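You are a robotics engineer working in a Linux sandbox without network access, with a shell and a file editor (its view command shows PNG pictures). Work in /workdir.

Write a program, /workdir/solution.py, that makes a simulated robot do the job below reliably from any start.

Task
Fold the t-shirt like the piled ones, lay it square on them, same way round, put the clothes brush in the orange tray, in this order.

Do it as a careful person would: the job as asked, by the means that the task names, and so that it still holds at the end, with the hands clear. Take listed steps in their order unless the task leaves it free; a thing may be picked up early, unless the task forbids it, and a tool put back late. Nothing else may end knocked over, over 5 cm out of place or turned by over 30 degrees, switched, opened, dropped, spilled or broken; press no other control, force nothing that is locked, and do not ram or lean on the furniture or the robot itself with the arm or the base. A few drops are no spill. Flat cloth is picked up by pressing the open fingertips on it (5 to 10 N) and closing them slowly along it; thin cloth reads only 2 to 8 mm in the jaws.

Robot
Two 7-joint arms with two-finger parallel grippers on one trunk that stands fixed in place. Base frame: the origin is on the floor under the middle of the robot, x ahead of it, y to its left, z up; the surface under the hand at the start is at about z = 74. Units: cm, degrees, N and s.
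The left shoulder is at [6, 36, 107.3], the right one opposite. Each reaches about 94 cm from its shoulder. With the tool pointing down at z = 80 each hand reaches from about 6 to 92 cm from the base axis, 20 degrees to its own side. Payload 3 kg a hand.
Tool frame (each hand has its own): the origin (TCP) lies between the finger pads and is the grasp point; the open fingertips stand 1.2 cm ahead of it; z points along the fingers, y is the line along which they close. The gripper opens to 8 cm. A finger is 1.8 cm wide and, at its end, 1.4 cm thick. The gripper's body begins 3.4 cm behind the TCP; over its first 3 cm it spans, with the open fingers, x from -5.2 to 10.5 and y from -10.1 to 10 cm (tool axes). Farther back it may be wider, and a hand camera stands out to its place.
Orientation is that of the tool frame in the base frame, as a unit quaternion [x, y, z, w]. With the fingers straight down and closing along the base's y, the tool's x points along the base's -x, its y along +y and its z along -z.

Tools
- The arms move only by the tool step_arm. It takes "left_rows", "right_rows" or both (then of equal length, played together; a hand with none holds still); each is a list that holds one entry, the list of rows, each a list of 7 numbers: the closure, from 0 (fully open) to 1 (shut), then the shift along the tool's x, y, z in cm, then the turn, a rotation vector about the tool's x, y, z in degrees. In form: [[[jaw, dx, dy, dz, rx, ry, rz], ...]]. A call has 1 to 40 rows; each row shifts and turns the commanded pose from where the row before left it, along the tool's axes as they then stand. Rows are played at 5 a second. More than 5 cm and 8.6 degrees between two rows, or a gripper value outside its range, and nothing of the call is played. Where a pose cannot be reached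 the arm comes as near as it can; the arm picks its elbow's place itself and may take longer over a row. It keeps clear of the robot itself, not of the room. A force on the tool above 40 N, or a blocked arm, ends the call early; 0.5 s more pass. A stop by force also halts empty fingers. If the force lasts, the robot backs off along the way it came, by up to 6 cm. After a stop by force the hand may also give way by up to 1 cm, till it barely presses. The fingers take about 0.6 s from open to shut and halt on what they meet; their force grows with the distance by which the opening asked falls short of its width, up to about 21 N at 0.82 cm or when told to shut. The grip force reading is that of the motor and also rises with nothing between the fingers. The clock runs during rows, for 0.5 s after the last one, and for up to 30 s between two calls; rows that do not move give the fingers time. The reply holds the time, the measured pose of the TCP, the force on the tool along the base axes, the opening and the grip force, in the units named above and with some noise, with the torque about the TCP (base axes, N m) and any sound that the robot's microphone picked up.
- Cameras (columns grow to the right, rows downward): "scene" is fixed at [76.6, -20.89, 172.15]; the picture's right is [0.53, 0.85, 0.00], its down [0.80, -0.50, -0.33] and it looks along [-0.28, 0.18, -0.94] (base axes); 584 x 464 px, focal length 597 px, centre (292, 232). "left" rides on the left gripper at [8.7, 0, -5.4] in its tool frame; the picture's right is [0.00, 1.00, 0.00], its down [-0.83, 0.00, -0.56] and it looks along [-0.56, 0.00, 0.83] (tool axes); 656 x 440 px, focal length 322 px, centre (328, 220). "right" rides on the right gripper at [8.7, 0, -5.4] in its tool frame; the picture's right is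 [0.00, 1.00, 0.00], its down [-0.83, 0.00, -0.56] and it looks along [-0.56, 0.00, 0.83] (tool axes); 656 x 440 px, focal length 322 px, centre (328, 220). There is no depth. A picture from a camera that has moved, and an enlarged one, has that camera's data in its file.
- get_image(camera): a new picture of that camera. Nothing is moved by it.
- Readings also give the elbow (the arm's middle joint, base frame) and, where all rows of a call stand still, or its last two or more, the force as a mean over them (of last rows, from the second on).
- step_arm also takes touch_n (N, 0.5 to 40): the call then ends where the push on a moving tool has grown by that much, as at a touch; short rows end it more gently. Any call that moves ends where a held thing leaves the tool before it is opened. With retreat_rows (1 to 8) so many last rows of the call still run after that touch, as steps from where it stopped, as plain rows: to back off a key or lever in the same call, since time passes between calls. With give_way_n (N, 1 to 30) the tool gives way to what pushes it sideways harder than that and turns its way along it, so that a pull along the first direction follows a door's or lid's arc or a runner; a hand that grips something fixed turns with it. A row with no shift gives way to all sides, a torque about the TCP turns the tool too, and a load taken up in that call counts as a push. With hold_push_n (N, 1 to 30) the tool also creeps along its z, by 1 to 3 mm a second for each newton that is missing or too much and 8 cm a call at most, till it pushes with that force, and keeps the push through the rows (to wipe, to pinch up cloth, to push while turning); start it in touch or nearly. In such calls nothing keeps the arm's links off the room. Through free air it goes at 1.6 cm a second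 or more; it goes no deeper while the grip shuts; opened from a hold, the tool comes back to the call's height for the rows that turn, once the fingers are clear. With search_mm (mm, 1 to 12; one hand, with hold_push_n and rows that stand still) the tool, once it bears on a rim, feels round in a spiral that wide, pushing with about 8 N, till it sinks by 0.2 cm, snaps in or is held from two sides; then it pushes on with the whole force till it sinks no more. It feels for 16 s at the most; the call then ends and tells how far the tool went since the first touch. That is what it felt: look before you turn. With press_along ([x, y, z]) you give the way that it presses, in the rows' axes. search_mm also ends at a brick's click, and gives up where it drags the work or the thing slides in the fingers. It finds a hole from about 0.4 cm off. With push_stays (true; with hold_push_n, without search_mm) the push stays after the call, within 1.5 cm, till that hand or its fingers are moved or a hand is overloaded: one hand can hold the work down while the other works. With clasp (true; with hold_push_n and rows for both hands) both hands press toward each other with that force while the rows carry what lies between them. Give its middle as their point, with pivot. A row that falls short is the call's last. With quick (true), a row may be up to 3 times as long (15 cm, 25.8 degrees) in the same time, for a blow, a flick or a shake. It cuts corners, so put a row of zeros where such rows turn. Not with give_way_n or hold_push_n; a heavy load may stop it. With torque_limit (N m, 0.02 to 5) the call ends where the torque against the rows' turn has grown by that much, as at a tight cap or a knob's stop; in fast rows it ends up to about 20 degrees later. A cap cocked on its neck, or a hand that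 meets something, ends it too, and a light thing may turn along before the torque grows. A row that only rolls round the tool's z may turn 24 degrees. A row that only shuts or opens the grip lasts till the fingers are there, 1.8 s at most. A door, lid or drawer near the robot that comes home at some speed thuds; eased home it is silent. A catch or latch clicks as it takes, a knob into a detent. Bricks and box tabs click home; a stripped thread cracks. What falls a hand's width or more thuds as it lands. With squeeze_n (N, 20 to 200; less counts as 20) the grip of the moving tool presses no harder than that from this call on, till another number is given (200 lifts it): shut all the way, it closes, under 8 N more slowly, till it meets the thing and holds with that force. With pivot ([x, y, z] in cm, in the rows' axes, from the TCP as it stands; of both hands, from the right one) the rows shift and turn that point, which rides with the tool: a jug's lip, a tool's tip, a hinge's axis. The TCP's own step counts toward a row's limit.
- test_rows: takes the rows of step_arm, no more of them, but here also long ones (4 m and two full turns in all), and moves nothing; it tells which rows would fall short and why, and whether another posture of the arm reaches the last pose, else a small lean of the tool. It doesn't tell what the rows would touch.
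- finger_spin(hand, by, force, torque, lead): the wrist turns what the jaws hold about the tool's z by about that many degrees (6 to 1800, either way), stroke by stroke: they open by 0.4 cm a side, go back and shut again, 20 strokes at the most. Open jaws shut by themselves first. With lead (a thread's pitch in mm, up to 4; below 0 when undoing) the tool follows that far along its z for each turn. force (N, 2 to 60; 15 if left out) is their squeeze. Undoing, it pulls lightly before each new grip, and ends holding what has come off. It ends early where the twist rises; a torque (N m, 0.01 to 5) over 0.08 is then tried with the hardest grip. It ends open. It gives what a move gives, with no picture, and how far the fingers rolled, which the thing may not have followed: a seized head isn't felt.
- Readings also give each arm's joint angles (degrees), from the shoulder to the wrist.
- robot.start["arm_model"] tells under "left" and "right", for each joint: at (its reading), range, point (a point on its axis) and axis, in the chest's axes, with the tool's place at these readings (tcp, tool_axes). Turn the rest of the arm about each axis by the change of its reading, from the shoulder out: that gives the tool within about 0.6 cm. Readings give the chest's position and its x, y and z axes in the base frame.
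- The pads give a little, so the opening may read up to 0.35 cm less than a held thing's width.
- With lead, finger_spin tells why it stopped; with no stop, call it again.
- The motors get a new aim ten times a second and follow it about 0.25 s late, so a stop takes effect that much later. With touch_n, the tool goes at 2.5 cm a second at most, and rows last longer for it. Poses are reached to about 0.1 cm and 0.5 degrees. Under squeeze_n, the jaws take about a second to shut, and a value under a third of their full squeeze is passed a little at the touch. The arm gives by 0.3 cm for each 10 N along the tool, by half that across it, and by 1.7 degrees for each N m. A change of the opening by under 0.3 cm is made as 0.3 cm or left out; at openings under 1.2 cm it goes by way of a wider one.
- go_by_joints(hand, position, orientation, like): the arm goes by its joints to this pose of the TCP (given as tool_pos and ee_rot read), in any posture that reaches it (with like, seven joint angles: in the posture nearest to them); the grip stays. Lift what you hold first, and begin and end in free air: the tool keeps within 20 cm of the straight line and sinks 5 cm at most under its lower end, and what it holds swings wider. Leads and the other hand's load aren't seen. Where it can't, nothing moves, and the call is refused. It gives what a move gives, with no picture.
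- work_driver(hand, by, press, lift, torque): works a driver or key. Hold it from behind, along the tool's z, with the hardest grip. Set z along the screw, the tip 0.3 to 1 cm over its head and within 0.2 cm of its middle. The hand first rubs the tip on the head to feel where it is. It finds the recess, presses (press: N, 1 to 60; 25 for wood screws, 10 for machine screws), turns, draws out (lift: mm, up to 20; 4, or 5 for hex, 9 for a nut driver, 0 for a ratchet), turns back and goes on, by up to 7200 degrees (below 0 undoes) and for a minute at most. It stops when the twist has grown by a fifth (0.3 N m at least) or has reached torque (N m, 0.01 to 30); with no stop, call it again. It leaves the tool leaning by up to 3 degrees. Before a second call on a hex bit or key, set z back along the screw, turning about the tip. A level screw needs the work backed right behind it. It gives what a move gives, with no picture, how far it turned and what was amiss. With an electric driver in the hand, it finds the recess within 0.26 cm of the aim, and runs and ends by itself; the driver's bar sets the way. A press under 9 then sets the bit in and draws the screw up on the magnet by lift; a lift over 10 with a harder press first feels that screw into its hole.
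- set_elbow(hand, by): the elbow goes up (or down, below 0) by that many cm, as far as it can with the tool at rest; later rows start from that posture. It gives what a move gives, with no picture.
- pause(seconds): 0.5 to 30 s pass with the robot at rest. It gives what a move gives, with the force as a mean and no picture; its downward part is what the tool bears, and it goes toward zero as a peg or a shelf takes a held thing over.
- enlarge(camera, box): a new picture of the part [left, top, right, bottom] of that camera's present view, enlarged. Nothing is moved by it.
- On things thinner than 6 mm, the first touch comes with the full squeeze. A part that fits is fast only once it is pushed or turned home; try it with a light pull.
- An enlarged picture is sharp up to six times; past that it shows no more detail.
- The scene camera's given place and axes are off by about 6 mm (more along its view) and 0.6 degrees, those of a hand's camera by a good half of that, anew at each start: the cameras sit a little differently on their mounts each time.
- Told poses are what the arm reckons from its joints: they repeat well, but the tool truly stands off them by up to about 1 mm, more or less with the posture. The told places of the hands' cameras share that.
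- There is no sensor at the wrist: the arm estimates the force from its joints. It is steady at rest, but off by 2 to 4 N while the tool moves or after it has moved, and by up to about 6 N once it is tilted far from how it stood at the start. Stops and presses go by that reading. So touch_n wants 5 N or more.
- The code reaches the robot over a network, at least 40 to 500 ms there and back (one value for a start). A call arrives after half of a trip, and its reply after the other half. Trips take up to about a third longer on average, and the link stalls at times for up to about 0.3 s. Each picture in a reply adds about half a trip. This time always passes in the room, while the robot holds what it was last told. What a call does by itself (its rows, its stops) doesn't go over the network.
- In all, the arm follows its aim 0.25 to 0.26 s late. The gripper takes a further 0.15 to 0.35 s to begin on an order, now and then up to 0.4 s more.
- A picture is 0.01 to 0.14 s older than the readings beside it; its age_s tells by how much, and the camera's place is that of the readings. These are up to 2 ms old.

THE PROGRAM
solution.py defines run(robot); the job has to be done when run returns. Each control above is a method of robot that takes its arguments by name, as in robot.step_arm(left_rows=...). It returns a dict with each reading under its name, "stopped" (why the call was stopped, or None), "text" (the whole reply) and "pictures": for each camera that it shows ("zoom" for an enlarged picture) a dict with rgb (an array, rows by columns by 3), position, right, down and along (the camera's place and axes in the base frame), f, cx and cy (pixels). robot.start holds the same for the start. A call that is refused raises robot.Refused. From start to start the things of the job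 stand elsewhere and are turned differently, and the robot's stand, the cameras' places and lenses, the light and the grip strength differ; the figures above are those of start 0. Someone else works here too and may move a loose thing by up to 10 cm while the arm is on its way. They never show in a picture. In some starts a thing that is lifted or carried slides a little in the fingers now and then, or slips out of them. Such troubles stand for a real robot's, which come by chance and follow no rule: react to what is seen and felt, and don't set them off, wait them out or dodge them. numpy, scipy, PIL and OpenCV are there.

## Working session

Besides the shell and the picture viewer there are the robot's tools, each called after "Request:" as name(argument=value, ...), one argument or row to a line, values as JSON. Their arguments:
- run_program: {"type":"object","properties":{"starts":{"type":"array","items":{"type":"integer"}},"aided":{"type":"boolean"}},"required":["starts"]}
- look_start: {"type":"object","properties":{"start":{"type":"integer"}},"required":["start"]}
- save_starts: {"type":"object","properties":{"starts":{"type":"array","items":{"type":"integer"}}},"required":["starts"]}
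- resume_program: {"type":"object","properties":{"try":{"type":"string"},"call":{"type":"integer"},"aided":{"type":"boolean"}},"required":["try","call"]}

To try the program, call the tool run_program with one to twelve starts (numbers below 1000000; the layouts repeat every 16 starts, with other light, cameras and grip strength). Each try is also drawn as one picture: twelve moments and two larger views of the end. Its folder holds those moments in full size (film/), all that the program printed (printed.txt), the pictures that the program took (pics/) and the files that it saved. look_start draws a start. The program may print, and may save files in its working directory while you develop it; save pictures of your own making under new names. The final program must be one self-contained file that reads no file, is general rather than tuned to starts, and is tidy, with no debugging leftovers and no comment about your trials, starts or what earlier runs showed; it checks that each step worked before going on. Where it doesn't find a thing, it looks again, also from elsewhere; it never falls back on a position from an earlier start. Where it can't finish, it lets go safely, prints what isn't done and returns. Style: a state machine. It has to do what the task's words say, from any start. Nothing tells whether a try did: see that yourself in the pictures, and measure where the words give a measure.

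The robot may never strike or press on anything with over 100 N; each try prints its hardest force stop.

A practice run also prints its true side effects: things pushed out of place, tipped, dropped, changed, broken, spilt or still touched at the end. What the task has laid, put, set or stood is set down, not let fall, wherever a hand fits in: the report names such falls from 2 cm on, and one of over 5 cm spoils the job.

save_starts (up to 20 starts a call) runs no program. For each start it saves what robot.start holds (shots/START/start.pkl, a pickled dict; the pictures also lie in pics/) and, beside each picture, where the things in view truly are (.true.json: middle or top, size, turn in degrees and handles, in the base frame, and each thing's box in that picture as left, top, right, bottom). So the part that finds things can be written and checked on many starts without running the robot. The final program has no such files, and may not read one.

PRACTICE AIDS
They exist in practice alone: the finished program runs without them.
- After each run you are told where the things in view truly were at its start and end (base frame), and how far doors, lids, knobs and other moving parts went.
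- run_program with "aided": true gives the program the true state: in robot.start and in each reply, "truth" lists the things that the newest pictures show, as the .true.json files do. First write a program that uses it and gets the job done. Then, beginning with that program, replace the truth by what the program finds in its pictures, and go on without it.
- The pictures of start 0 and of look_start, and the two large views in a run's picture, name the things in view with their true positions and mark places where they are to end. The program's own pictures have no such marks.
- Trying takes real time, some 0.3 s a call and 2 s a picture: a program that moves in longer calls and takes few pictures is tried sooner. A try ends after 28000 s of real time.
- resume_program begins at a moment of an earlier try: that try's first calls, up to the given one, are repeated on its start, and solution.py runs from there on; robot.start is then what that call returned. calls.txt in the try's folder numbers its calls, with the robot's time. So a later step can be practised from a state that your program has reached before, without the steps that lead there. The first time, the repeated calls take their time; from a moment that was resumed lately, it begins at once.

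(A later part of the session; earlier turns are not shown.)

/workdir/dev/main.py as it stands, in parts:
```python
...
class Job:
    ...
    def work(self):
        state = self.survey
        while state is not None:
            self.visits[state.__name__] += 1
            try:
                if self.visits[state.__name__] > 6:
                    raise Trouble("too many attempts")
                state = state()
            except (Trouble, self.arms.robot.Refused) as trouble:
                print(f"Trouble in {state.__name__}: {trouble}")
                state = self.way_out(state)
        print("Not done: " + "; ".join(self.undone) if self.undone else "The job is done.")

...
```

```bash
cd /workdir; sed -n 420,1100p dev/main.py
```

```text
        return self.stow_brush

    def let_go(self):
        """Set down whatever is held, open the fingers and take the hands clear."""
        arms = self.arms
        holding = [hand for hand in HANDS if arms.closure[hand] == 1]
        if holding:
            floor = PILE_TOP + 2.5 if any(self.over_pile(arms.at(hand)) for hand in holding) else TABLE + 2.4
            drop = [0, 0, min(floor - min(arms.at(hand)[2] for hand in holding), 0)]
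            arms.move(3, touch=8, **{hand: [(arms.at(hand) + drop, arms.turn(hand))] for hand in holding})
            arms.grip(**dict.fromkeys(holding, 6))
        arms.rest(*HANDS)

    def over_pile(self, point):
        return self.pile is not None and apart(point, self.pile.at) < 26

    # -- looking round, and making room

    def survey(self):
        arms = self.arms
        arms.rest(*HANDS)
        self.collar = self.locate_collar(np.array([35.0, -30.0, TABLE]))
        edge = find_table_edge(arms.picture("right"), self.collar)
        self.tray = arms.search("left", "tray", find_tray, np.array([56.0, 20.0, TABLE]))
        self.landing = Place(np.array([max(edge - 0.3, 28), min(self.tray.at[1] - 0.5, 10.5), 0]), 0.0)
        return self.clear_brush

    def locate_collar(self, around):
        return self.arms.search("right", "t-shirt's collar", lambda view: find_collar(view, around, 22), around)

    def locate_brush(self, around):
        self.brush = self.arms.search("left", "brush", find_brush, level(around, TABLE))

    def clear_brush(self):
        """The shirt is folded where the brush lies, so the brush waits beside the tray."""
        parking = Place(level([max(self.tray.at[0] + 4, self.landing.at[0] + 43), self.tray.at[1] + 18], 0), 90.0)
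        self.locate_brush([48, 20] if self.brush is None else (self.brush.at + [48, 20, 0]) / 2)
        if apart(self.brush.at, parking.at) < 4:
            self.arms.rest("left")
            return self.grip_shoulders
        self.carry_brush(parking, TABLE, via=level([min(self.brush.at[0], self.tray.at[0] - 14), parking.at[1]], 0))
        return self.clear_brush

    # -- the brush

    def carry_brush(self, goal, floor, via=None):
        """Set the brush down at the goal. From too near for the left arm, the right one brings it part way."""
        arms, hand = self.arms, "left"
        if arm_span("left", level(self.brush.at, TABLE + 2.2), tool(0)) < SPAN_MIN:
            hand, floor, via = "right", TABLE, None
            goal = Place(self.brush.at + 14 * unit(bearing_of(self.tray.at - self.brush.at) / 2 - 15), self.brush.turn)
            arms.rest("left")
            arms.move(left=[(REST["left"] + [0, 26, 4], tool(0))])
        if self.pick_brush(hand):
            self.set_down_brush(hand, goal, floor, via)
        arms.grip(**{hand: 5.8})
        arms.rise(hand)
        if hand == "right":
            arms.rest("right")

    def pick_brush(self, hand):
        arms = self.arms
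        arms.set_opening(**{hand: 6.8})
        for _ in range(4):
            middle = bearing_of(self.brush.at - SHOULDER[hand]) + (-15 if hand == "left" else 0)
            turn = tool(middle + wrap(self.brush.turn - middle, 180))
            arms.must_move(**{hand: [within_reach(hand, level(self.brush.at, z), turn) for z in (98, TABLE + 12)]})
            seen = find_brush(arms.picture(hand))
            if seen is None:
                return False
            still = apart(seen.at, self.brush.at) < 1.5 and abs(wrap(seen.turn - self.brush.turn, 180)) < 6
            self.brush = seen
            if still:
                break
        if hand == "left" and arm_span(hand, level(self.brush.at, TABLE + 2.2), turn) < SPAN_MIN - 1:
            return False
        arms.move(**{hand: [within_reach(hand, level(self.brush.at, TABLE + 6), turn)]})
        if not arms.move(2, touch=9, **{hand: [within_reach(hand, level(self.brush.at, TABLE + 2.2), turn)]}):
            return False
        arms.grip(**{hand: 0})
        return self.holds_brush(hand)

    def holds_brush(self, hand):
        return abs(self.arms.width(hand) - BRUSH_SIZE[1]) < 0.6

    def set_down_brush(self, hand, goal, floor, via):
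        """Carry the brush low, see how it sits in the fingers, and lower it until it stands."""
        arms, lift = self.arms, 4.9
        grip_height = arms.at(hand)[2] - TABLE
        z = TABLE + grip_height + lift
        yaw = bearing_of(arms.turn(hand).apply([-1, 0, 0]))
        turn = tool(yaw + wrap(goal.turn - yaw, 180))
        way = [(level(arms.at(hand), z), arms.turn(hand))]
        if via is not None:
            way.append(within_reach(hand, level(via, z), turn))
        way.append(within_reach(hand, level(goal.at, z), turn))
        if arms.move(3.5, **{hand: way}) and self.holds_brush(hand):
            held = find_brush(arms.picture(hand), TABLE + lift)
            slid = 0 if held is None else np.clip((held.at - goal.at) @ unit(goal.turn), -4, 4)
            if abs(slid) > 1:
                arms.shift(**{hand: [-slid * unit(goal.turn)]})
        if self.holds_brush(hand):
            down = level(arms.at(hand), floor + grip_height - 0.15), arms.turn(hand)
            arms.move(1, touch=7, **{hand: [down]})

    def stow_brush(self):
        arms = self.arms
        around = np.array([58.0, 25.0, TABLE]) if self.tray is None else level(self.tray.at + [-6, 6, 0], TABLE)
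        self.tray = arms.search("left", "tray", find_tray, around)
        self.locate_brush(around)
        self.carry_brush(self.tray, TABLE + 0.4)
        return self.check_brush

    def check_brush(self):
        view = self.arms.look("left", level(self.tray.at, TABLE), height=36)
        tray, brush = find_tray(view), find_brush(view, TABLE + 0.4)
        if tray is None or brush is None:
            return self.stow_brush
        ends = [spot(brush, end * BRUSH_SIZE[0] / 2, 0, 0) - tray.at for end in (1, -1)]
        if any(abs(end @ unit(tray.turn + 90 * k)) > TRAY_SIZE[k] / 2 for end in ends for k in (0, 1)):
            return self.stow_brush
        self.undone.remove("put the brush in the tray")
        self.arms.rest("left")
        return None

    # -- folding the shirt in half

    def grip_shoulders(self):
        arms = self.arms
        self.collar = self.locate_collar(level(self.collar.at + [4, 0, 0], TABLE))
        depth, across = SHOULDER_GRIP
        poses = {hand: within_reach(hand, spot(self.collar, depth, side * across, TABLE + 1.7),
                                    tool(self.collar.turn - side * 25))
                 for hand, side in zip(HANDS, (1, -1))}
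        arms.set_opening(left=4.8, right=4.8)
        arms.must_move(**{hand: [(level(point, TABLE + 14), turn)] for hand, (point, turn) in poses.items()})
        for hand, (point, _) in poses.items():
            view = arms.picture(hand)
            seam = view.cloth_ends(level(point + 2 * unit(self.collar.turn), TABLE + 0.25), self.collar.turn + 180, 10)
            if abs(seam - (2 + depth - SEAM[-1, 0])) > 1.5:
                return self.start_over
        arms.must_move(3.5, **{hand: [pose] for hand, pose in poses.items()})
        arms.pinch(left=[0, 0, 0], right=[0, 0, 0])
        return self.fold_in_half if self.holds_cloth() else self.start_over

    def holds_cloth(self):
        return all(self.arms.width(hand) > 0.15 for hand in HANDS)

    def start_over(self):
        self.let_go()
        return self.grip_shoulders

    def carry_shoulders(self, middles, step):
        across = np.array([0, SHOULDER_GRIP[1] - 0.3, 0])
        ways = {hand: [within_reach(hand, middle + side * across, tool(0)) for middle in np.array(middles, float)]
                for hand, side in zip(HANDS, (1, -1))}
        return self.arms.move(step, **ways) and self.holds_cloth()

    def fold_in_half(self):
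        """Lift the shirt till it hangs, lay it down hem first going outward, and bring the shoulders back over it."""
        arms = self.arms
        x0, y0, _ = (arms.at("left") + arms.at("right")) / 2
        x, y, _ = self.landing.at
        depth = SHOULDER_GRIP[0]
        hanging = TABLE + SHIRT_LENGTH - depth + 0.5
        upright = TABLE + FOLDED_LENGTH - depth + 3.7
        hem, fold = x + self.hem_landing, x + FOLDED_LENGTH + 0.3
        lift = [(x0 + 1, y0, 90), (max(x0 + 3, 44), y0 + 0.27 * (y - y0), 115), (46, y0 + 0.62 * (y - y0), hanging + 1),
                (hem + 5, y, hanging + 4), (hem - 3, y, hanging + 4)]
        lay = [(hem - 1, y, hanging), (hem + 8, y, hanging - 7), (fold + 2, y, upright), (fold, y, upright - 3),
               (fold - 9, y, upright - 10), (x + depth + 2, y, TABLE + 7), (x + depth - 2, y, TABLE + 3)]
        if not self.carry_shoulders(lift, 4):
            return self.start_over
        arms.robot.pause(seconds=0.6)
        if not self.carry_shoulders(lay, 3):
            return self.start_over
        arms.grip(left=4, right=4)
        arms.rest(*HANDS)
        return self.check_half_fold

    def locate_half_fold(self):
        self.half = self.arms.search("left", "half-folded t-shirt", lambda view: find_half_fold(view, self.landing.at),
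                                     spot(self.landing, 18, -7, TABLE))

    def check_half_fold(self):
        self.locate_half_fold()
        if abs(self.half.length - FOLDED_LENGTH) < 3.5:
            return self.fetch_pile
        self.hem_landing += 2 * np.clip(FOLDED_LENGTH - self.half.length, -3, 3)
        self.collar = self.landing
        return self.start_over

    # -- moving the pile

    def locate_pile(self, around, within, **options):
        around = level(around, PILE_TOP)
        yaw = bearing_of(around - SHOULDER["right"])
        self.pile = self.arms.search("right", "pile", lambda view: find_pile(view, around, within, **options),
                                     around, yaw)

    def slide_pile(self, goal, lean, step):
        """Push the lowest shirt of the pile toward the goal with the open fingertips, from its left or right side."""
        arms, start = self.arms, self.pile
        travel, swing = goal.at - start.at, goal.turn - start.turn
        sideways = travel @ unit(start.turn + 90)
        side = -math.copysign(1, sideways)
        lever = np.clip(400 * math.radians(swing) / np.linalg.norm(travel), -6, 6)

        def contact(share, gap=0.0, height=1.7):
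            place = Place(start.at + share * travel, start.turn + share * swing)
            ahead, across = travel @ unit(place.turn), abs(travel @ unit(place.turn + 90))
            along = np.clip((-side * lever * np.linalg.norm(travel) - FOLDED_WIDTH / 2 * ahead) / across, -9, 9)
            choices = [(by, along) for by in range(lean, -9, -1)] + [(-8, along - back) for back in range(1, 9)]
            for by, along in choices:
                tip = 0.9 * math.cos(math.radians(by)) + 1.2 * math.sin(math.radians(max(by, 0)))
                pose = (spot(place, along, side * (FOLDED_WIDTH / 2 + tip + gap), TABLE + height),
                        tool(place.turn + 90, by, place.turn - side * 90))
                if arm_span("right", level(pose[0], TABLE + 1.7), pose[1]) < SPAN_MAX + 1.8:
                    break
            return pose

        arms.must_move(right=[contact(0, 1.8, 22), contact(0, 1.8, 9)])
        pushed = arms.move(2, touch=12, right=[contact(0, 1.8)])
        if pushed:
            way = [contact(share) for share in np.linspace(0, 1, 9)]
            for _ in range(4):
                way = [pose for pose in way if (pose[0] - arms.at("right")) @ travel > 0]
                if not way or arms.move(step, right=way):
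                    break
        away = side * unit(goal.turn + 90)
        arms.shift(right=[2.5 * away + [0, 0, 0.5], 4 * away + [0, 0, 14]])
        return pushed

    def fetch_pile(self):
        """Slide the pile to where both arms reach over it, just clear of the shirt's sleeve."""
        goal = Place(np.array([55.0, self.landing.at[1] - 45.5, 0]), -2.0)
        if self.pile is None:
            self.locate_pile([54, -76], 20)
        else:
            self.locate_pile(self.pile.at, 22)
        miss = self.pile.at - goal.at
        if abs(miss[0]) < 4 and -2.5 < miss[1] < 3.5 and abs(self.pile.turn - goal.turn) < 7:
            return self.grip_side
        before = self.pile
        if abs(miss[1]) < 8 and (abs(miss[0]) > 4 or abs(self.pile.turn - goal.turn) > 7):
            goal = Place(goal.at + [-miss[0] / 2, -16, 0], goal.turn)
        if self.slide_pile(goal, 15, 2.0):
            self.pile_home = self.pile_home or before
            self.pile = goal
        return self.fetch_pile

    def return_pile(self):
        task = "put the pile back in its place"
        if task not in self.undone:
            self.undone.append(task)
        self.locate_pile(self.pile.at, 22, top=PILE_TOP + 1.2, least=0.4)
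        miss = self.pile_home.at - self.pile.at
        if np.linalg.norm(miss) < 2.5 or abs(miss @ unit(self.pile.turn + 90)) < 1.5:
            if np.linalg.norm(miss) < 4.5:
                self.undone.remove(task)
            self.arms.rest("right")
            return self.stow_brush
        if self.slide_pile(self.pile_home, *PUSH_BACK):
            self.pile = self.pile_home
        return self.return_pile

    # -- turning the sides under, on the pile

    def grip_side(self):
        """Pinch through all layers at both ends of the right side's fold line."""
        arms = self.arms
        self.locate_half_fold()
        line = bearing_of(self.half.fold_end - self.half.seam_end)
        right = level(self.half.seam_end + SEAM_GRIP[0] * unit(line) - 0.6 * unit(line + 90), TABLE + 2.2)
        left = level(self.half.fold_end - FOLD_GRIP[0] * unit(line), TABLE + 2.2)
        right_turn, left_turn = tool(line - 55, 5, line + 35), tool(line - 245, 5, line + 205)
        arms.set_opening(left=FOLD_GRIP[1], right=SEAM_GRIP[1])
        arms.must_move(left=[(np.array([55, 25, 105]), tool(-90)), (np.array([64, 15, 100]), tool(-235)),
                             (level(left, 88), left_turn), (left, left_turn)],
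                       right=[(np.array([46, -32, 104]), tool(-20)), (np.array([45, -25, 100]), tool(-45)),
                              (level(right, 88), right_turn), (right, right_turn)])
        arms.pinch(left=[0, 0, 0], right=unit(line + 35))
        if self.holds_cloth():
            return self.lay_on_pile
        self.let_go()
        return self.grip_side

    def lay_on_pile(self):
        """Lift the shirt, turn it round, and sweep it to and fro so that both sides end up underneath."""
        arms, pile = self.arms, self.pile
        middle = (arms.at("left") + arms.at("right")) / 2
        half = apart(arms.at("left"), arms.at("right")) / 2 + STRETCH
        line = bearing_of(arms.at("right") - arms.at("left")) % 360
        along = self.half.length / 2 - apart(middle, self.half.fold_end)
        along = 0.65 - along

        def carry(stations, step):
            ways = {hand: [] for hand in HANDS}
            for point, heading, *leans in stations:
                for hand, end, yaw, lean in zip(HANDS, (heading + 180, heading), (-65, 122), leans):
                    turn = leaning(end + 180, SPREAD) * tool(heading + yaw, lean, heading - 90)
                    ways[hand].append(within_reach(hand, np.asarray(point) + half * unit(end), turn))
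            if not (arms.move(step, **ways) and self.holds_cloth()):
                raise Trouble("the t-shirt could not be carried to the pile")

        sweep = [(spot(pile, along, u - FOLDED_WIDTH / 2, PILE_TOP + z), pile.turn + turn, *leans)
                 for u, z, turn, *leans in SWEEP]
        carry([(level(middle, 80), line, 0, 0), (level(middle + [2, 4, 0], 92), 190, 0, 0), ((53, 5, 104), 205, 0, 0),
               ((55, 5, 122), 235, 0, 0), ((57, 3, 133), 270, 0, 0)], 3.5)
        arms.robot.pause(seconds=0.6)
        carry([((56, -8, 133), 300, 10, 0)] + sweep[:3], 3)
        carry(sweep[3:], 2.5)
        arms.grip(left=2.4, right=2.4)
        out, aside = unit(pile.turn), unit(pile.turn + 90)
        arms.shift(1.5, **{hand: [end * 7 * out, end * 8 * out + 3 * aside + [0, 0, 6]]
                           for hand, end in zip(HANDS, (-1, 1))})
        arms.rise(*HANDS)
        arms.rest(*HANDS)
        return self.pat_flat

    def pat_flat(self):
        """Press the folds flat along both sides and the folded end."""
        arms, turn = self.arms, tool(self.pile.turn + 90)
        arms.set_opening(right=5.6)
        pats = [(11, 11), (0, 11), (-11, 11), (-12, 4), (-12, -4), (-11, -11), (0, -11), (11, -11)]
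        for along, across in pats:
            above = spot(self.pile, along, across, PILE_TOP + 7.5), turn
            arms.move(4, right=[above, (level(above[0], PILE_TOP + 2.3), turn), (level(above[0], PILE_TOP + 2.2), turn), above])
        return self.check_fold

    def check_fold(self):
        view = self.arms.look("right", level(self.pile.at, PILE_TOP), yaw=self.pile.turn)
        mark = find_print(view, self.pile, PILE_TOP + 1.5)
        print("check", overhang(view, self.pile), mark)
        if overhang(view, self.pile) < 2.5 and mark is not None and np.linalg.norm(mark - [-3.5, 0]) < 2.5:
            self.undone.remove("fold the t-shirt")
            self.undone.remove("lay it square on the pile")
        return self.return_pile if self.pile_home else self.stow_brush


def run(robot):
    Job(robot).work()
```

```bash
cd /workdir; cat dev/tail.py dev/build.py dev/v.py; cat dev/endview.py; cat dev/cmp.py dev/sheet.py
```

```text
# ======== dev hooks
import pickle, time, builtins
T0 = time.time()
def log(*a):
    with open("log.txt", "a") as f: builtins.print(f"({time.time()-T0:.0f})", *a, file=f)
class Spy:
    def __init__(self, robot):
        self.r, self.start, self.Refused, self.n, self.state, self.calls = robot, robot.start, robot.Refused, 0, "", 0
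    def __getattr__(self, name):
        def call(**kw):
            r = getattr(self.r, name)(**kw); self.calls += 1
            if name == "get_image":
                self.n += 1; d = dict(r["pictures"][kw["camera"]]); d["truth"] = r.get("truth")
                pickle.dump(d, open(f"snap_{self.n:02d}_{self.state}_{kw['camera']}.pkl", "wb"))
            elif "left_tool_pos" in r:
                log(self.calls, name[:4], r["time_s"], *[f"{h[0]}:{[round(v,1) for v in r[h+'_tool_pos']]} F={r[h+'_force'][2]} w={r[h+'_grip_width']} j={[round(a) for a in r[h+'_joint angles']]}".replace(", ", ",") for h in HANDS])
                if r["stopped"]: log("   STOP", r["stopped"][:110])
                for l in r["text"].split("\n"):
                    if "out of reach" in l: log("   SHORT", l[:150])
            return r
        return call
def hook(name):
    f = getattr(Job, name)
    def g(self):
        spy = self.arms.robot; spy.state = name; log("==", name, "after call", spy.calls)
        if name in BEFORE: BEFORE[name](self)
        spy.state = name
        if name == STOP_AT: self.let_go(); self.undone = ["dev stop"]; return None
        return f(self)
    g.__name__ = name; setattr(Job, name, g)
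def endshot(self, name, side=True):
    arms = self.arms; arms.robot.state = name
    arms.look("right", level(self.pile.at, PILE_TOP), yaw=self.pile.turn)
    if side:
        arms.robot.state = name + "side"
        arms.move(left=[(spot(self.pile, 0, 42, 100), tool(self.pile.turn - 90, 20)), (spot(self.pile, 0, 36, 90), tool(self.pile.turn - 90, 35))]); arms.picture("left"); arms.rest("left")
BEFORE = {"pat_flat": lambda self: endshot(self, "laid", False), "check_fold": lambda self: endshot(self, "end"),
          "lay_on_pile": lambda self: log("half", self.half, "pile", self.pile, "home", self.pile_home)}
STOP_AT = None
for n in "survey clear_brush grip_shoulders start_over fold_in_half check_half_fold fetch_pile grip_side lay_on_pile pat_flat check_fold return_pile stow_brush check_brush".split(): hook(n)
def which(robot):
    p = robot.start["pictures"]["scene"]["position"]
    return min(CAMS, key=lambda k: np.linalg.norm(np.array(CAMS[k]) - p))
def variant(k): pass
def run(robot):
    variant(list(CAMS).index(which(robot)))
    Job(Spy(robot)).work()
import sys,pickle,os
starts=[int(x) for x in sys.argv[1].split(',')]
T={s:[round(float(v),2) for v in pickle.load(open(f'/workdir/shots/{s}/start.pkl','rb'))['pictures']['scene']['position']] for s in starts if os.path.exists(f'/workdir/shots/{s}/start.pkl')} or {0:[0,0,0]}
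src=open('/workdir/dev/main.py').read()+open('/workdir/dev/tail.py').read()+f'CAMS = {T}\n'+''.join(open(f).read() for f in sys.argv[2:])
open('/workdir/solution.py','w').write(src); compile(src,'s','exec'); print('built',list(T))
STOP_AT = "fold_in_half"
import sys
from viz import *
def endview(d,name='end',s=9):
    p=load(sorted(glob.glob(d+f'/snap_*_{name}_right.pkl'))[-1])
    b=[t for t in p['truth'] if t['name'].startswith('folded')]
    C=np.array(b[0]['centre'] if b else [55,-33,0]); t=np.radians(b[0]['yaw']+90 if b else 0)
    xr=(C[0]-24,C[0]+24); yr=(C[1]-20,C[1]+20)
    im=ortho(p,81.5,xr,yr,s,grid=False)
    im=np.clip(im.astype(float)*(150/np.median(im[im.shape[0]//3:2*im.shape[0]//3,im.shape[1]//3:2*im.shape[1]//3,2])),0,255).astype(np.uint8)
    a=np.array([np.cos(t),np.sin(t)]); m=np.array([-a[1],a[0]])
    P=[C[:2]+i*18.6*a+j*14.3*m for i,j in ((1,1),(1,-1),(-1,-1),(-1,1))]
    cv2.polylines(im,[np.array([[(yr[1]-y)*s,(xr[1]-x)*s] for x,y in P],np.int32)],True,(0,255,0),1)
    sh=[t for t in p['truth'] if t['name'].startswith('purple')][0]
    cv2.putText(im,f"{d.split('/')[-1]} top {sh['top_z']} mid {sh['centre'][2]}",(4,14),0,.45,(255,0,0),1)
    f=sorted(glob.glob(d+f'/snap_*_{name}side_left.pkl'))
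    if f:
        q=load(f[-1]); w=im.shape[1]; us=np.linspace(-24,24,w); zs=np.arange(89,73,-48/w)
        U,Z=np.meshgrid(us,zs); Pw=np.dstack([C[0]+13*m[0]-U*a[0],C[1]+13*m[1]-U*a[1],Z])
        uv=(proj(q,Pw)-.5).astype(np.float32); sd=cv2.remap(q['rgb'],uv[...,0],uv[...,1],cv2.INTER_CUBIC)
        sd=(255*(sd/255.)**0.7).astype(np.uint8)
        im=np.vstack([im,sd])
    return im
if __name__=='__main__':
    name=sys.argv[3] if len(sys.argv)>3 else 'end'
    ds=[d for r in sys.argv[1].split(',') for d in sorted(glob.glob(f'/workdir/runs/{int(r):03d}_*'),key=lambda d:int(d.split('start')[-1]))]
    cols=int(sys.argv[2])
    save('a',tile([endview(d,n,min(13,1300/cols/40)) for d in ds for n in name.split(',') if glob.glob(d+f'/snap_*_{n}_right.pkl')],cols))
import sys,glob
from viz import *
# cmp.py RUN name[:cam] [z x0 x1 y0 y1 s] ...
run=int(sys.argv[1]); dirs=sorted(glob.glob(f'/workdir/runs/{run:03d}_*'),key=lambda d:int(d.split('start')[-1]))
ims=[];lab=[]
specs=sys.argv[3:]
for sp in specs:
    name,*o=sp.split(',')
    for d in dirs:
        fs=sorted(glob.glob(d+f'/snap_*_{name}.pkl'))
        if not fs: ims.append(np.zeros((10,10,3),np.uint8)); lab.append(''); continue
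        p=load(fs[-1])
        if len(o)>1: o=[float(x) for x in o]; im=ortho(p,o[0],o[1:3],o[3:5],o[5])
        else:
            w=int(o[0]) if o else 500; im=cv2.resize(p['rgb'],(w,int(p['rgb'].shape[0]*w/p['rgb'].shape[1])),interpolation=cv2.INTER_AREA)
        ims.append(im); lab.append(d.split('start')[-1]+' '+name)
save('a',tile(ims,int(sys.argv[2]),None,lab))
import sys,glob
from viz import *
run=glob.glob(f'/workdir/runs/{int(sys.argv[1]):03d}_*')[0]
fs=sorted(glob.glob(run+'/snap_*.pkl'))
cols=int(sys.argv[2]); w=int(sys.argv[3])
if len(sys.argv)>4:
    sel=[int(x) for x in sys.argv[4].split(',')]; fs=[f for s in sel for f in fs if int(f.split('snap_')[1].split('_')[0])==s]
save('a',tile([load(f)['rgb'] for f in fs],cols,w,[f.split('snap_')[1][:-4] for f in fs]))
```

```bash
cd /workdir; python3 - <<'E'
s=open('dev/main.py').read()
s=s.replace('''                if self.visits[state.__name__] > 6:''','''                if self.visits[state.__name__] > (14 if "brush" in state.__name__ else 6):''')
open('dev/main.py','w').write(s)
E
echo "" > dev/v.py; python3 dev/build.py 0,1,5,7,9,11,12,13 dev/v.py; nproc; free -g | head -2; cat runs/041_start13/log.txt | cut -c1-200 | head -90
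```

```text
built [0, 1, 5, 7, 9, 11, 12, 13]
2
               total        used        free      shared  buff/cache   available
Mem:               3           0           3           0           0           3
(0) == survey after call 0
(1) 1 go_b 1.1 l:[46.0,36.0,106.0] F=-1.8 w=8.02 j=[0,-25,0,146,0,59,0] r:[50.0,-13.5,105.0] F=0.9 w=8.02 j=[21,-8,6,131,1,57,26]
(4) 2 go_b 3.6 l:[46.0,36.0,106.0] F=0.6 w=8.02 j=[0,-25,0,146,0,59,0] r:[46.1,-39.9,106.0] F=0.1 w=8.02 j=[-5,-25,0,146,0,59,-6]
(7) 3 step 5.9 l:[46.0,36.0,106.0] F=-0.8 w=8.02 j=[0,-25,0,146,0,59,0] r:[38.3,-30.2,118.0] F=-0.5 w=8.02 j=[0,-29,7,128,5,100,5]
(13) 6 step 9.0 l:[59.4,20.0,117.9] F=-2.1 w=8.02 j=[7,13,9,84,3,102,16] r:[38.3,-30.2,118.0] F=-0.8 w=8.02 j=[0,-29,7,128,5,100,5]
(14) == clear_brush after call 7
(15) 8 step 10.7 l:[51.4,20.0,118.0] F=-1.9 w=8.02 j=[7,-2,10,103,6,98,16] r:[38.3,-30.1,118.0] F=-0.5 w=8.02 j=[0,-29,7,128,5,100,5]
(18) 10 step 13.2 l:[42.5,20.0,121.1] F=-1.6 w=8.02 j=[8,-17,10,114,9,102,18] r:[38.3,-30.2,118.0] F=0.9 w=8.02 j=[0,-29,7,128,5,100,5]
(22) 12 go_b 16.4 l:[46.0,36.0,106.0] F=-0.7 w=8.02 j=[0,-25,0,146,0,59,0] r:[38.3,-30.2,118.0] F=0.2 w=8.02 j=[0,-29,7,128,5,100,5]
(24) 13 step 18.6 l:[46.0,62.1,110.0] F=-0.6 w=8.02 j=[-11,-14,-21,129,-5,65,-29] r:[38.3,-30.1,118.0] F=0.7 w=8.02 j=[0,-29,7,128,5,100,5]
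(28) 14 step 22.6 l:[46.0,62.0,110.0] F=-0.7 w=8.02 j=[-11,-14,-20,129,-5,65,-29] r:[29.1,25.6,86.1] F=1.1 w=6.8 j=[38,40,35,101,-30,48,76]
(30) 16 step 24.3 l:[46.0,62.0,110.0] F=-0.8 w=8.02 j=[-11,-14,-20,129,-5,65,-29] r:[29.2,25.0,79.9] F=1.9 w=6.8 j=[41,46,31,101,-33,43,78]
(32) 17 step 26.6 l:[46.0,62.0,110.0] F=-0.9 w=8.02 j=[-11,-14,-21,129,-5,65,-29] r:[29.1,25.0,76.2] F=0.1 w=6.8 j=[42,50,29,100,-35,39,79]
(34) 18 step 28.6 l:[46.0,62.0,110.0] F=-0.7 w=8.02 j=[-11,-14,-20,129,-5,65,-29] r:[29.1,25.0,76.2] F=-0.1 w=3.76 j=[42,50,29,100,-35,39,79]
(38) 19 step 30.6 l:[46.0,62.0,110.0] F=-0.5 w=8.02 j=[-11,-14,-20,129,-5,65,-29] r:[42.6,22.9,81.2] F=-1.0 w=3.76 j=[33,50,30,90,-31,48,64]
(44) 21 step 34.2 l:[46.0,62.0,110.0] F=-1.6 w=8.02 j=[-11,-14,-20,129,-5,65,-29] r:[42.7,22.9,76.2] F=0.5 w=3.76 j=[35,55,28,88,-33,45,65]
(44)    STOP stopped in row 6 (right hand): the force on the tool changed by as much as was asked; the commanded pose now l
(47) 22 step 35.7 l:[46.0,62.0,110.0] F=-1.7 w=8.02 j=[-11,-14,-20,129,-5,65,-29] r:[42.6,22.9,76.2] F=0.0 w=5.78 j=[35,55,28,88,-33,45,65]
(49) 23 step 37.5 l:[46.0,62.0,110.0] F=-0.4 w=8.02 j=[-11,-14,-21,129,-5,65,-29] r:[42.8,22.7,98.0] F=-1.9 w=5.78 j=[29,36,37,89,-23,64,60]
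(52) 24 go_b 40.2 l:[46.0,62.0,110.0] F=-1.2 w=8.02 j=[-11,-14,-20,129,-5,65,-29] r:[46.0,-40.0,106.0] F=0.2 w=5.78 j=[-6,-25,0,146,0,59,-6]
(52) == clear_brush after call 24
(55) 25 step 42.8 l:[42.0,22.6,117.9] F=0.0 w=8.02 j=[5,-20,10,121,8,98,14] r:[46.0,-40.0,106.0] F=-0.5 w=5.78 j=[-6,-25,0,146,0,59,-5]
(59) 27 step 45.7 l:[42.3,22.7,86.0] F=0.5 w=6.8 j=[2,-1,18,159,2,23,30] r:[46.0,-40.0,106.0] F=0.0 w=5.78 j=[-6,-25,0,146,0,59,-5]
(62) 29 step 47.6 l:[42.5,22.7,80.0] F=-0.6 w=6.8 j=[5,12,12,157,-13,12,41] r:[46.0,-40.0,106.0] F=0.3 w=5.78 j=[-6,-25,0,146,0,59,-5]
(64) 30 step 49.9 l:[42.6,22.7,76.2] F=-0.1 w=6.8 j=[10,20,6,155,-18,6,44] r:[46.0,-40.0,106.0] F=0.2 w=5.78 j=[-6,-25,0,146,0,59,-5]
(66) 31 step 51.7 l:[42.6,22.7,76.2] F=-0.2 w=0.0 j=[10,20,6,155,-18,6,44] r:[46.0,-40.0,106.0] F=0.2 w=5.78 j=[-6,-25,0,146,0,59,-5]
(68) 32 step 53.4 l:[42.6,22.7,76.2] F=-0.1 w=5.78 j=[10,20,6,155,-18,6,44] r:[46.0,-40.0,106.0] F=0.2 w=5.78 j=[-6,-25,0,146,0,59,-5]
(69) 33 step 55.2 l:[42.5,22.6,98.0] F=-1.2 w=5.78 j=[2,-21,19,155,10,46,24] r:[46.0,-40.0,106.0] F=-0.3 w=5.78 j=[-6,-25,0,146,0,59,-6]
(69) == clear_brush after call 33
(71) 34 step 57.0 l:[48.7,21.4,118.0] F=-1.0 w=7.98 j=[1,-8,14,108,7,98,15] r:[46.0,-40.0,106.0] F=-0.7 w=5.78 j=[-6,-25,0,146,0,59,-5]
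(75) 36 step 60.0 l:[47.4,30.1,86.0] F=-0.3 w=6.76 j=[-4,3,12,153,-1,25,20] r:[46.0,-40.0,106.0] F=-1.0 w=5.78 j=[-6,-25,0,146,0,59,-6]
(78) 38 step 61.8 l:[47.7,30.1,80.0] F=-0.4 w=6.76 j=[-2,15,8,151,-8,15,25] r:[46.0,-40.0,106.0] F=0.3 w=5.78 j=[-6,-25,0,146,0,59,-5]
(80) 39 step 64.1 l:[47.8,30.1,76.2] F=0.6 w=6.76 j=[1,22,5,149,-11,9,28] r:[46.0,-40.0,106.0] F=-0.1 w=5.78 j=[-6,-25,0,146,0,59,-5]
(84) 40 step 66.2 l:[47.8,30.1,76.2] F=0.0 w=3.76 j=[1,22,5,149,-11,9,28] r:[46.0,-40.0,106.0] F=-0.1 w=5.78 j=[-6,-25,0,146,0,59,-5]
(87) 41 step 68.5 l:[47.7,40.6,81.1] F=-1.5 w=1.33 j=[-4,12,-2,152,1,15,50] r:[46.0,-40.0,106.0] F=-0.1 w=5.78 j=[-6,-25,0,146,0,59,-5]
(87)    STOP stopped in row 8 (left hand): the held thing left the tool; the commanded pose is now the measured one
(88) 42 step 70.2 l:[47.7,40.6,81.1] F=-1.6 w=5.78 j=[-4,12,-2,152,1,15,50] r:[46.0,-40.0,106.0] F=-0.1 w=5.78 j=[-6,-25,0,146,0,59,-5]
(91) 43 step 71.8 l:[47.7,40.7,98.0] F=-0.9 w=5.78 j=[-4,-15,-3,150,-1,45,52] r:[46.0,-40.0,106.0] F=-0.9 w=5.78 j=[-6,-25,0,146,0,59,-5]
(91) == clear_brush after call 43
(93) 44 step 74.3 l:[51.2,25.0,118.0] F=-1.4 w=7.98 j=[10,-4,2,105,4,99,11] r:[46.0,-40.0,106.0] F=0.7 w=5.78 j=[-6,-25,0,146,0,59,-5]
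(98) 46 step 77.7 l:[51.2,32.8,86.0] F=0.7 w=6.76 j=[2,7,2,147,-1,26,56] r:[46.0,-40.0,106.0] F=-0.4 w=5.78 j=[-6,-25,0,146,0,59,-5]
(102) 48 step 79.4 l:[51.3,32.4,80.0] F=-0.1 w=6.76 j=[3,18,1,145,-2,17,58] r:[46.0,-40.0,106.0] F=-0.3 w=5.78 j=[-6,-25,0,146,0,59,-5]
(104) 49 step 81.7 l:[51.3,32.3,76.2] F=0.0 w=6.76 j=[3,24,2,144,-2,12,57] r:[46.0,-40.0,106.0] F=-0.2 w=5.78 j=[-6,-25,0,146,0,59,-5]
(107) 50 step 83.6 l:[51.3,32.3,76.2] F=0.1 w=3.57 j=[3,24,2,144,-2,12,57] r:[46.0,-40.0,106.0] F=-0.3 w=5.78 j=[-6,-25,0,146,0,59,-5]
(116) 51 step 88.0 l:[71.0,48.2,81.1] F=-2.2 w=3.57 j=[-3,40,-8,100,8,40,74] r:[46.0,-40.0,106.0] F=-0.5 w=5.78 j=[-6,-25,0,146,0,59,-5]
(124) 53 step 91.6 l:[71.0,48.2,76.2] F=1.0 w=3.57 j=[-4,46,-7,99,9,36,74] r:[46.0,-40.0,106.0] F=-0.5 w=5.78 j=[-6,-25,0,146,0,59,-5]
(124)    STOP stopped in row 6 (left hand): the force on the tool changed by as much as was asked; the commanded pose now li
(126) 54 step 93.0 l:[71.0,48.2,76.2] F=1.1 w=5.78 j=[-4,46,-7,99,9,36,74] r:[46.0,-40.0,106.0] F=-0.6 w=5.78 j=[-6,-25,0,146,0,59,-5]
(128) 55 step 94.8 l:[71.0,48.3,98.0] F=-1.3 w=5.78 j=[-1,25,-11,98,5,57,76] r:[46.0,-40.0,106.0] F=0.1 w=5.78 j=[-6,-25,0,146,0,59,-5]
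(128) == clear_brush after call 55
(131) 56 step 98.0 l:[53.1,26.1,118.0] F=-1.0 w=7.98 j=[6,-2,4,102,4,99,10] r:[46.0,-40.0,106.0] F=0.3 w=5.78 j=[-6,-25,0,146,0,59,-5]
(135) 58 go_b 100.7 l:[46.0,36.0,106.0] F=0.1 w=7.98 j=[2,-25,-2,146,-1,59,1] r:[46.0,-40.0,106.0] F=-0.5 w=5.78 j=[-6,-25,0,146,0,59,-5]
(135) == grip_shoulders after call 58
(137) 59 step 102.8 l:[46.0,36.0,106.0] F=-1.9 w=7.98 j=[2,-25,-2,146,-1,59,1] r:[30.3,-20.8,118.0] F=-0.3 w=7.98 j=[6,-39,14,135,14,102,17]
(142) 61 step 106.8 l:[29.9,2.0,88.2] F=-0.7 w=4.79 j=[22,-1,33,154,2,28,34] r:[33.9,-41.7,88.0] F=-0.1 w=4.79 j=[-5,-14,-2,166,-17,45,-24]
(160) 64 step 110.1 l:[30.1,2.0,75.7] F=-0.9 w=4.79 j=[35,24,13,148,-32,10,58] r:[34.0,-41.7,75.7] F=1.9 w=4.75 j=[-6,14,-5,162,-32,21,-10]
(214) 65 step 115.2 l:[30.1,1.8,75.5] F=6.0 w=0.38 j=[36,24,12,148,-33,8,59] r:[34.0,-41.6,75.6] F=8.9 w=0.3 j=[-6,15,-5,162,-32,21,-10]
(214) == fold_in_half after call 65
(226) 66 step 116.2 l:[30.1,1.8,75.5] F=6.9 w=0.38 j=[36,24,12,148,-33,8,59] r:[34.0,-41.6,75.6] F=7.6 w=0.3 j=[-6,14,-5,162,-32,21,-10]
(292) 67 step 123.0 l:[30.1,1.8,75.6] F=-1.6 w=6.0 j=[36,24,12,148,-33,9,59] r:[34.0,-41.6,75.7] F=1.7 w=6.04 j=[-6,14,-5,162,-32,21,-10]
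(311) 68 step 124.9 l:[30.1,1.8,97.5] F=-1.5 w=6.0 j=[22,-17,34,150,13,45,25] r:[34.0,-41.5,97.8] F=-1.0 w=6.04 j=[-4,-31,-1,161,-12,66,-29]
(315) 69 go_b 126.8 l:[45.9,36.0,106.0] F=-1.4 w=6.0 j=[0,-25,0,146,0,59,-1] r:[34.0,-41.5,97.8] F=-1.3 w=6.04 j=[-4,-30,-1,161,-12,66,-28]
(317) 70 go_b 128.4 l:[46.0,35.9,106.0] F=-1.3 w=6.0 j=[0,-25,0,146,0,59,0] r:[46.1,-40.0,106.0] F=0.6 w=6.04 j=[-6,-25,0,146,0,59,-6]
```

Request:
run_program(
  starts=[0,1,5,7,9,11,12,13],
  aided=true,
)

```text
start 0: the program ran to its end; ended at 328 s after 155 calls; force stops 0; side effects: none; picture: runs/042_start0/film.png
truly, at the start (base frame, cm): purple t-shirt middle [63.6, -33.6, 75.1], its own corners (two of the hem, then the upper outer ends) [[61.9, -19.8, 77.4], [93.6, -29.3, 74.2], [54.4, -3.1, 74.1], [64.2, -67.0, 74.1]], the middle of its top edge [42.0, -39.3, 74.2], 53% lying open; clothes brush middle [58.6, 3.2, 75.8], turned 172.0 degrees; crew tray top [77.0, 10.0, 74.4], turned -90.0 degrees; orange tray middle [77.0, 10.0, 75.7], turned -90.0 degrees
truly, at the end (base frame, cm): purple t-shirt middle [57.8, -83.9, 81.1], its own corners (two of the hem, then the upper outer ends) [[67.4, -76.4, 80.3], [71.9, -86.5, 80.0], [57.0, -84.2, 80.0], [64.0, -81.5, 80.0]], the middle of its top edge [74.0, -82.6, 81.4], 27% lying open; clothes brush middle [77.6, 10.0, 76.2], turned 90.0 degrees; crew tray top [77.1, 10.0, 74.4], turned -90.0 degrees
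check 1.0999999999999996 [-5.01105169  0.57094474]
Trouble in return_pile: too many attempts
Not done: put the pile back in its place

start 1: the program ran to its end; ended at 306 s after 144 calls; force stops 0; side effects: crew pile was pushed out of place; picture: runs/042_start1/film.png
truly, at the start (base frame, cm): purple t-shirt middle [48.0, -17.5, 75.1], its own corners (two of the hem, then the upper outer ends) [[46.2, -3.7, 77.4], [77.9, -13.1, 74.2], [38.7, 12.9, 74.1], [48.8, -50.9, 74.1]], the middle of its top edge [26.4, -23.4, 74.2], 53% lying open; clothes brush middle [41.1, 28.7, 75.8], turned 164.0 degrees; crew tray top [62.0, 25.0, 74.4], turned -90.0 degrees; orange tray middle [62.0, 25.0, 75.7], turned -90.0 degrees
truly, at the end (base frame, cm): purple t-shirt middle [57.0, -70.3, 81.1], its own corners (two of the hem, then the upper outer ends) [[69.3, -58.9, 80.7], [69.8, -67.9, 80.0], [59.7, -71.2, 80.0], [62.8, -71.7, 81.7]], the middle of its top edge [72.7, -63.4, 81.6], 28% lying open; clothes brush middle [62.1, 25.6, 76.2], turned 91.0 degrees; crew tray top [62.0, 25.0, 74.4], turned -90.0 degrees; orange tray middle [62.0, 25.0, 75.7], turned -90.0 degrees; folded purple t-shirt middle [58.6, -69.6, 78.9], turned -69.0 degrees; folded purple t-shirt middle [58.5, -69.0, 76.9], turned -68.0 degrees; folded purple t-shirt middle [58.1, -69.7, 75.0], turned -71.0 degrees
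check 1.3999999999999995 [-4.69210019  1.36127168]
Not done: put the pile back in its place

start 5: the program ran to its end; ended at 266 s after 120 calls; force stops 0; side effects: crew pile was pushed out of place; picture: runs/042_start5/film.png
truly, at the start (base frame, cm): purple t-shirt middle [51.8, -19.4, 75.1], its own corners (two of the hem, then the upper outer ends) [[50.1, -5.6, 77.4], [81.7, -15.1, 74.2], [42.6, 11.1, 74.1], [52.4, -52.8, 74.1]], the middle of its top edge [30.2, -25.2, 74.2], 53% lying open; clothes brush middle [55.6, 33.0, 75.8], turned 79.0 degrees; crew tray top [67.0, 25.0, 74.4], turned -90.0 degrees; orange tray middle [67.0, 25.0, 75.7], turned -90.0 degrees
truly, at the end (base frame, cm): purple t-shirt middle [44.9, -71.3, 81.2], its own corners (two of the hem, then the upper outer ends) [[32.1, -70.3, 74.7], [41.6, -61.2, 80.1], [50.4, -68.6, 79.9], [56.9, -76.1, 80.5]], the middle of its top edge [67.0, -73.2, 80.0], 28% lying open; clothes brush middle [67.0, 25.1, 76.2], turned 90.0 degrees; crew tray top [67.0, 25.0, 74.4], turned -90.0 degrees; orange tray middle [67.0, 25.0, 75.7], turned -90.0 degrees; folded purple t-shirt middle [51.4, -70.3, 78.9], turned -93.0 degrees; folded purple t-shirt middle [51.5, -69.8, 76.9], turned -92.0 degrees; folded purple t-shirt middle [50.9, -70.2, 75.0], turned -94.0 degrees
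check 2.6000000000000014 [-4.18638454 -0.37479301]
Not done: fold the t-shirt; lay it square on the pile; put the pile back in its place

start 7: the program ran to its end; ended at 115 s after 80 calls; force stops 0; side effects: none; picture: runs/042_start7/film.png
truly, at the start (base frame, cm): purple t-shirt middle [61.8, -24.4, 75.1], its own corners (two of the hem, then the upper outer ends) [[60.1, -10.6, 77.4], [91.7, -20.1, 74.2], [52.6, 6.1, 74.1], [62.4, -57.8, 74.1]], the middle of its top edge [40.2, -30.2, 74.2], 53% lying open; clothes brush middle [60.7, 17.6, 75.8], turned -176.0 degrees; crew tray top [77.0, 20.0, 74.4], turned -90.0 degrees; orange tray middle [77.0, 20.0, 75.7], turned -90.0 degrees
truly, at the end (base frame, cm): purple t-shirt middle [52.4, 10.6, 75.0], its own corners (two of the hem, then the upper outer ends) [[43.0, -10.7, 74.2], [43.9, 30.7, 74.2], [50.5, 31.3, 75.3], [50.6, -14.3, 74.1]], the middle of its top edge [37.7, 10.9, 74.8], 43% lying open; clothes brush middle [77.3, 20.6, 76.2], turned -90.0 degrees; crew tray top [77.0, 20.0, 74.4], turned -90.0 degrees
Trouble in grip_shoulders: the t-shirt's collar was not found
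Not done: fold the t-shirt; lay it square on the pile

start 9: the program ran to its end; ended at 145 s after 80 calls; force stops 0; side effects: none; picture: runs/042_start9/film.png
truly, at the start (base frame, cm): purple t-shirt middle [56.8, -19.4, 75.1], its own corners (two of the hem, then the upper outer ends) [[55.0, -5.6, 77.4], [86.7, -15.1, 74.2], [47.6, 11.1, 74.1], [57.4, -52.8, 74.1]], the middle of its top edge [35.2, -25.2, 74.2], 53% lying open; clothes brush middle [55.2, 24.8, 75.8], turned 75.0 degrees; crew tray top [72.0, 25.0, 74.4], turned -90.0 degrees; orange tray middle [72.0, 25.0, 75.7], turned -90.0 degrees
truly, at the end (base frame, cm): purple t-shirt middle [48.5, 10.5, 74.9], its own corners (two of the hem, then the upper outer ends) [[36.3, -12.4, 74.8], [36.7, 32.0, 74.2], [48.0, 31.2, 74.1], [47.0, -12.0, 74.2]], the middle of its top edge [33.1, 10.0, 74.6], 45% lying open; clothes brush middle [72.2, 25.5, 76.2], turned 90.0 degrees; crew tray top [72.0, 25.0, 74.4], turned -90.0 degrees; orange tray middle [72.0, 25.0, 75.7], turned -90.0 degrees; folded purple t-shirt middle [58.2, -72.1, 78.9], turned -79.0 degrees; folded purple t-shirt middle [58.2, -71.5, 76.9], turned -78.0 degrees
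Trouble in grip_shoulders: the t-shirt's collar was not found
Not done: fold the t-shirt; lay it square on the pile

start 11: the program ran to its end; ended at 135 s after 90 calls; force stops 0; side effects: none; picture: runs/042_start11/film.png
truly, at the start (base frame, cm): purple t-shirt middle [46.8, -24.4, 75.1], its own corners (two of the hem, then the upper outer ends) [[45.0, -10.6, 77.4], [76.7, -20.1, 74.2], [37.6, 6.1, 74.1], [47.4, -57.8, 74.1]], the middle of its top edge [25.2, -30.2, 74.2], 53% lying open; clothes brush middle [38.0, 24.7, 75.8], turned 9.0 degrees; crew tray top [62.0, 20.0, 74.4], turned -90.0 degrees; orange tray middle [62.0, 20.0, 75.7], turned -90.0 degrees
truly, at the end (base frame, cm): purple t-shirt middle [46.4, 10.0, 75.3], its own corners (two of the hem, then the upper outer ends) [[34.4, -12.2, 74.2], [36.1, 33.0, 74.2], [46.6, 30.2, 75.5], [44.2, -13.1, 74.1]], the middle of its top edge [31.2, 9.6, 74.6], 43% lying open; clothes brush middle [71.1, 39.0, 75.8], turned 89.0 degrees; crew tray top [62.0, 20.0, 74.4], turned -90.0 degrees; orange tray middle [62.0, 20.0, 75.7], turned -90.0 degrees
Trouble in grip_shoulders: the t-shirt's collar was not found
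Trouble in stow_brush: the tray was not found
Not done: fold the t-shirt; lay it square on the pile; put the brush in the tray

start 12: the program ran to its end; ended at 490 s after 277 calls; force stops 0; side effects: none; picture: runs/042_start12/film.png
truly, at the start (base frame, cm): purple t-shirt middle [51.8, -34.4, 75.1], its own corners (two of the hem, then the upper outer ends) [[50.1, -20.6, 77.4], [81.7, -30.1, 74.2], [42.6, -3.9, 74.1], [52.4, -67.8, 74.1]], the middle of its top edge [30.2, -40.2, 74.2], 53% lying open; clothes brush middle [38.6, 11.5, 75.8], turned -23.0 degrees; crew tray top [67.0, 10.0, 74.4], turned -90.0 degrees; orange tray middle [67.0, 10.0, 75.7], turned -90.0 degrees
truly, at the end (base frame, cm): purple t-shirt middle [43.4, -89.8, 81.0], its own corners (two of the hem, then the upper outer ends) [[32.2, -100.5, 74.1], [44.2, -84.1, 80.0], [45.8, -87.3, 80.0], [54.4, -89.0, 80.6]], the middle of its top edge [65.0, -88.4, 80.0], 30% lying open; clothes brush middle [67.3, 9.2, 76.2], turned -91.0 degrees; crew tray top [67.4, 9.8, 74.4], turned -90.0 degrees
check 2.6000000000000014 [-7.01168317 -0.28990099]
Not done: fold the t-shirt; lay it square on the pile

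start 13: the program ran to its end; ended at 133 s after 82 calls; force stops 0; side effects: clothes brush was let fall 2 cm into its place; picture: runs/042_start13/film.png
truly, at the start (base frame, cm): purple t-shirt middle [46.8, -14.4, 75.1], its own corners (two of the hem, then the upper outer ends) [[45.1, -0.6, 77.4], [76.7, -10.1, 74.2], [37.6, 16.1, 74.1], [47.4, -47.8, 74.1]], the middle of its top edge [25.2, -20.2, 74.2], 53% lying open; clothes brush middle [28.9, 25.3, 75.8], turned -168.0 degrees; crew tray top [62.0, 30.0, 74.4], turned -90.0 degrees; orange tray middle [62.0, 30.0, 75.7], turned -90.0 degrees
truly, at the end (base frame, cm): purple t-shirt middle [46.8, -14.4, 75.1], its own corners (two of the hem, then the upper outer ends) [[45.1, -0.6, 77.4], [76.7, -10.1, 74.2], [37.6, 16.1, 74.1], [47.4, -47.8, 74.1]], the middle of its top edge [25.2, -20.2, 74.2], 53% lying open; clothes brush middle [48.4, 31.0, 75.8], turned -165.0 degrees; crew tray top [62.0, 30.0, 74.4], turned -90.0 degrees; orange tray middle [62.0, 30.0, 75.7], turned -90.0 degrees; folded purple t-shirt middle [42.8, -68.1, 78.9], turned -105.0 degrees; folded purple t-shirt middle [43.1, -67.5, 76.9], turned -104.0 degrees; folded purple t-shirt middle [42.4, -68.0, 75.0], turned -106.0 degrees
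Trouble in clear_brush: a pose was out of reach
Trouble in stow_brush: a pose was out of reach
Not done: fold the t-shirt; lay it square on the pile; put the brush in the tray
```

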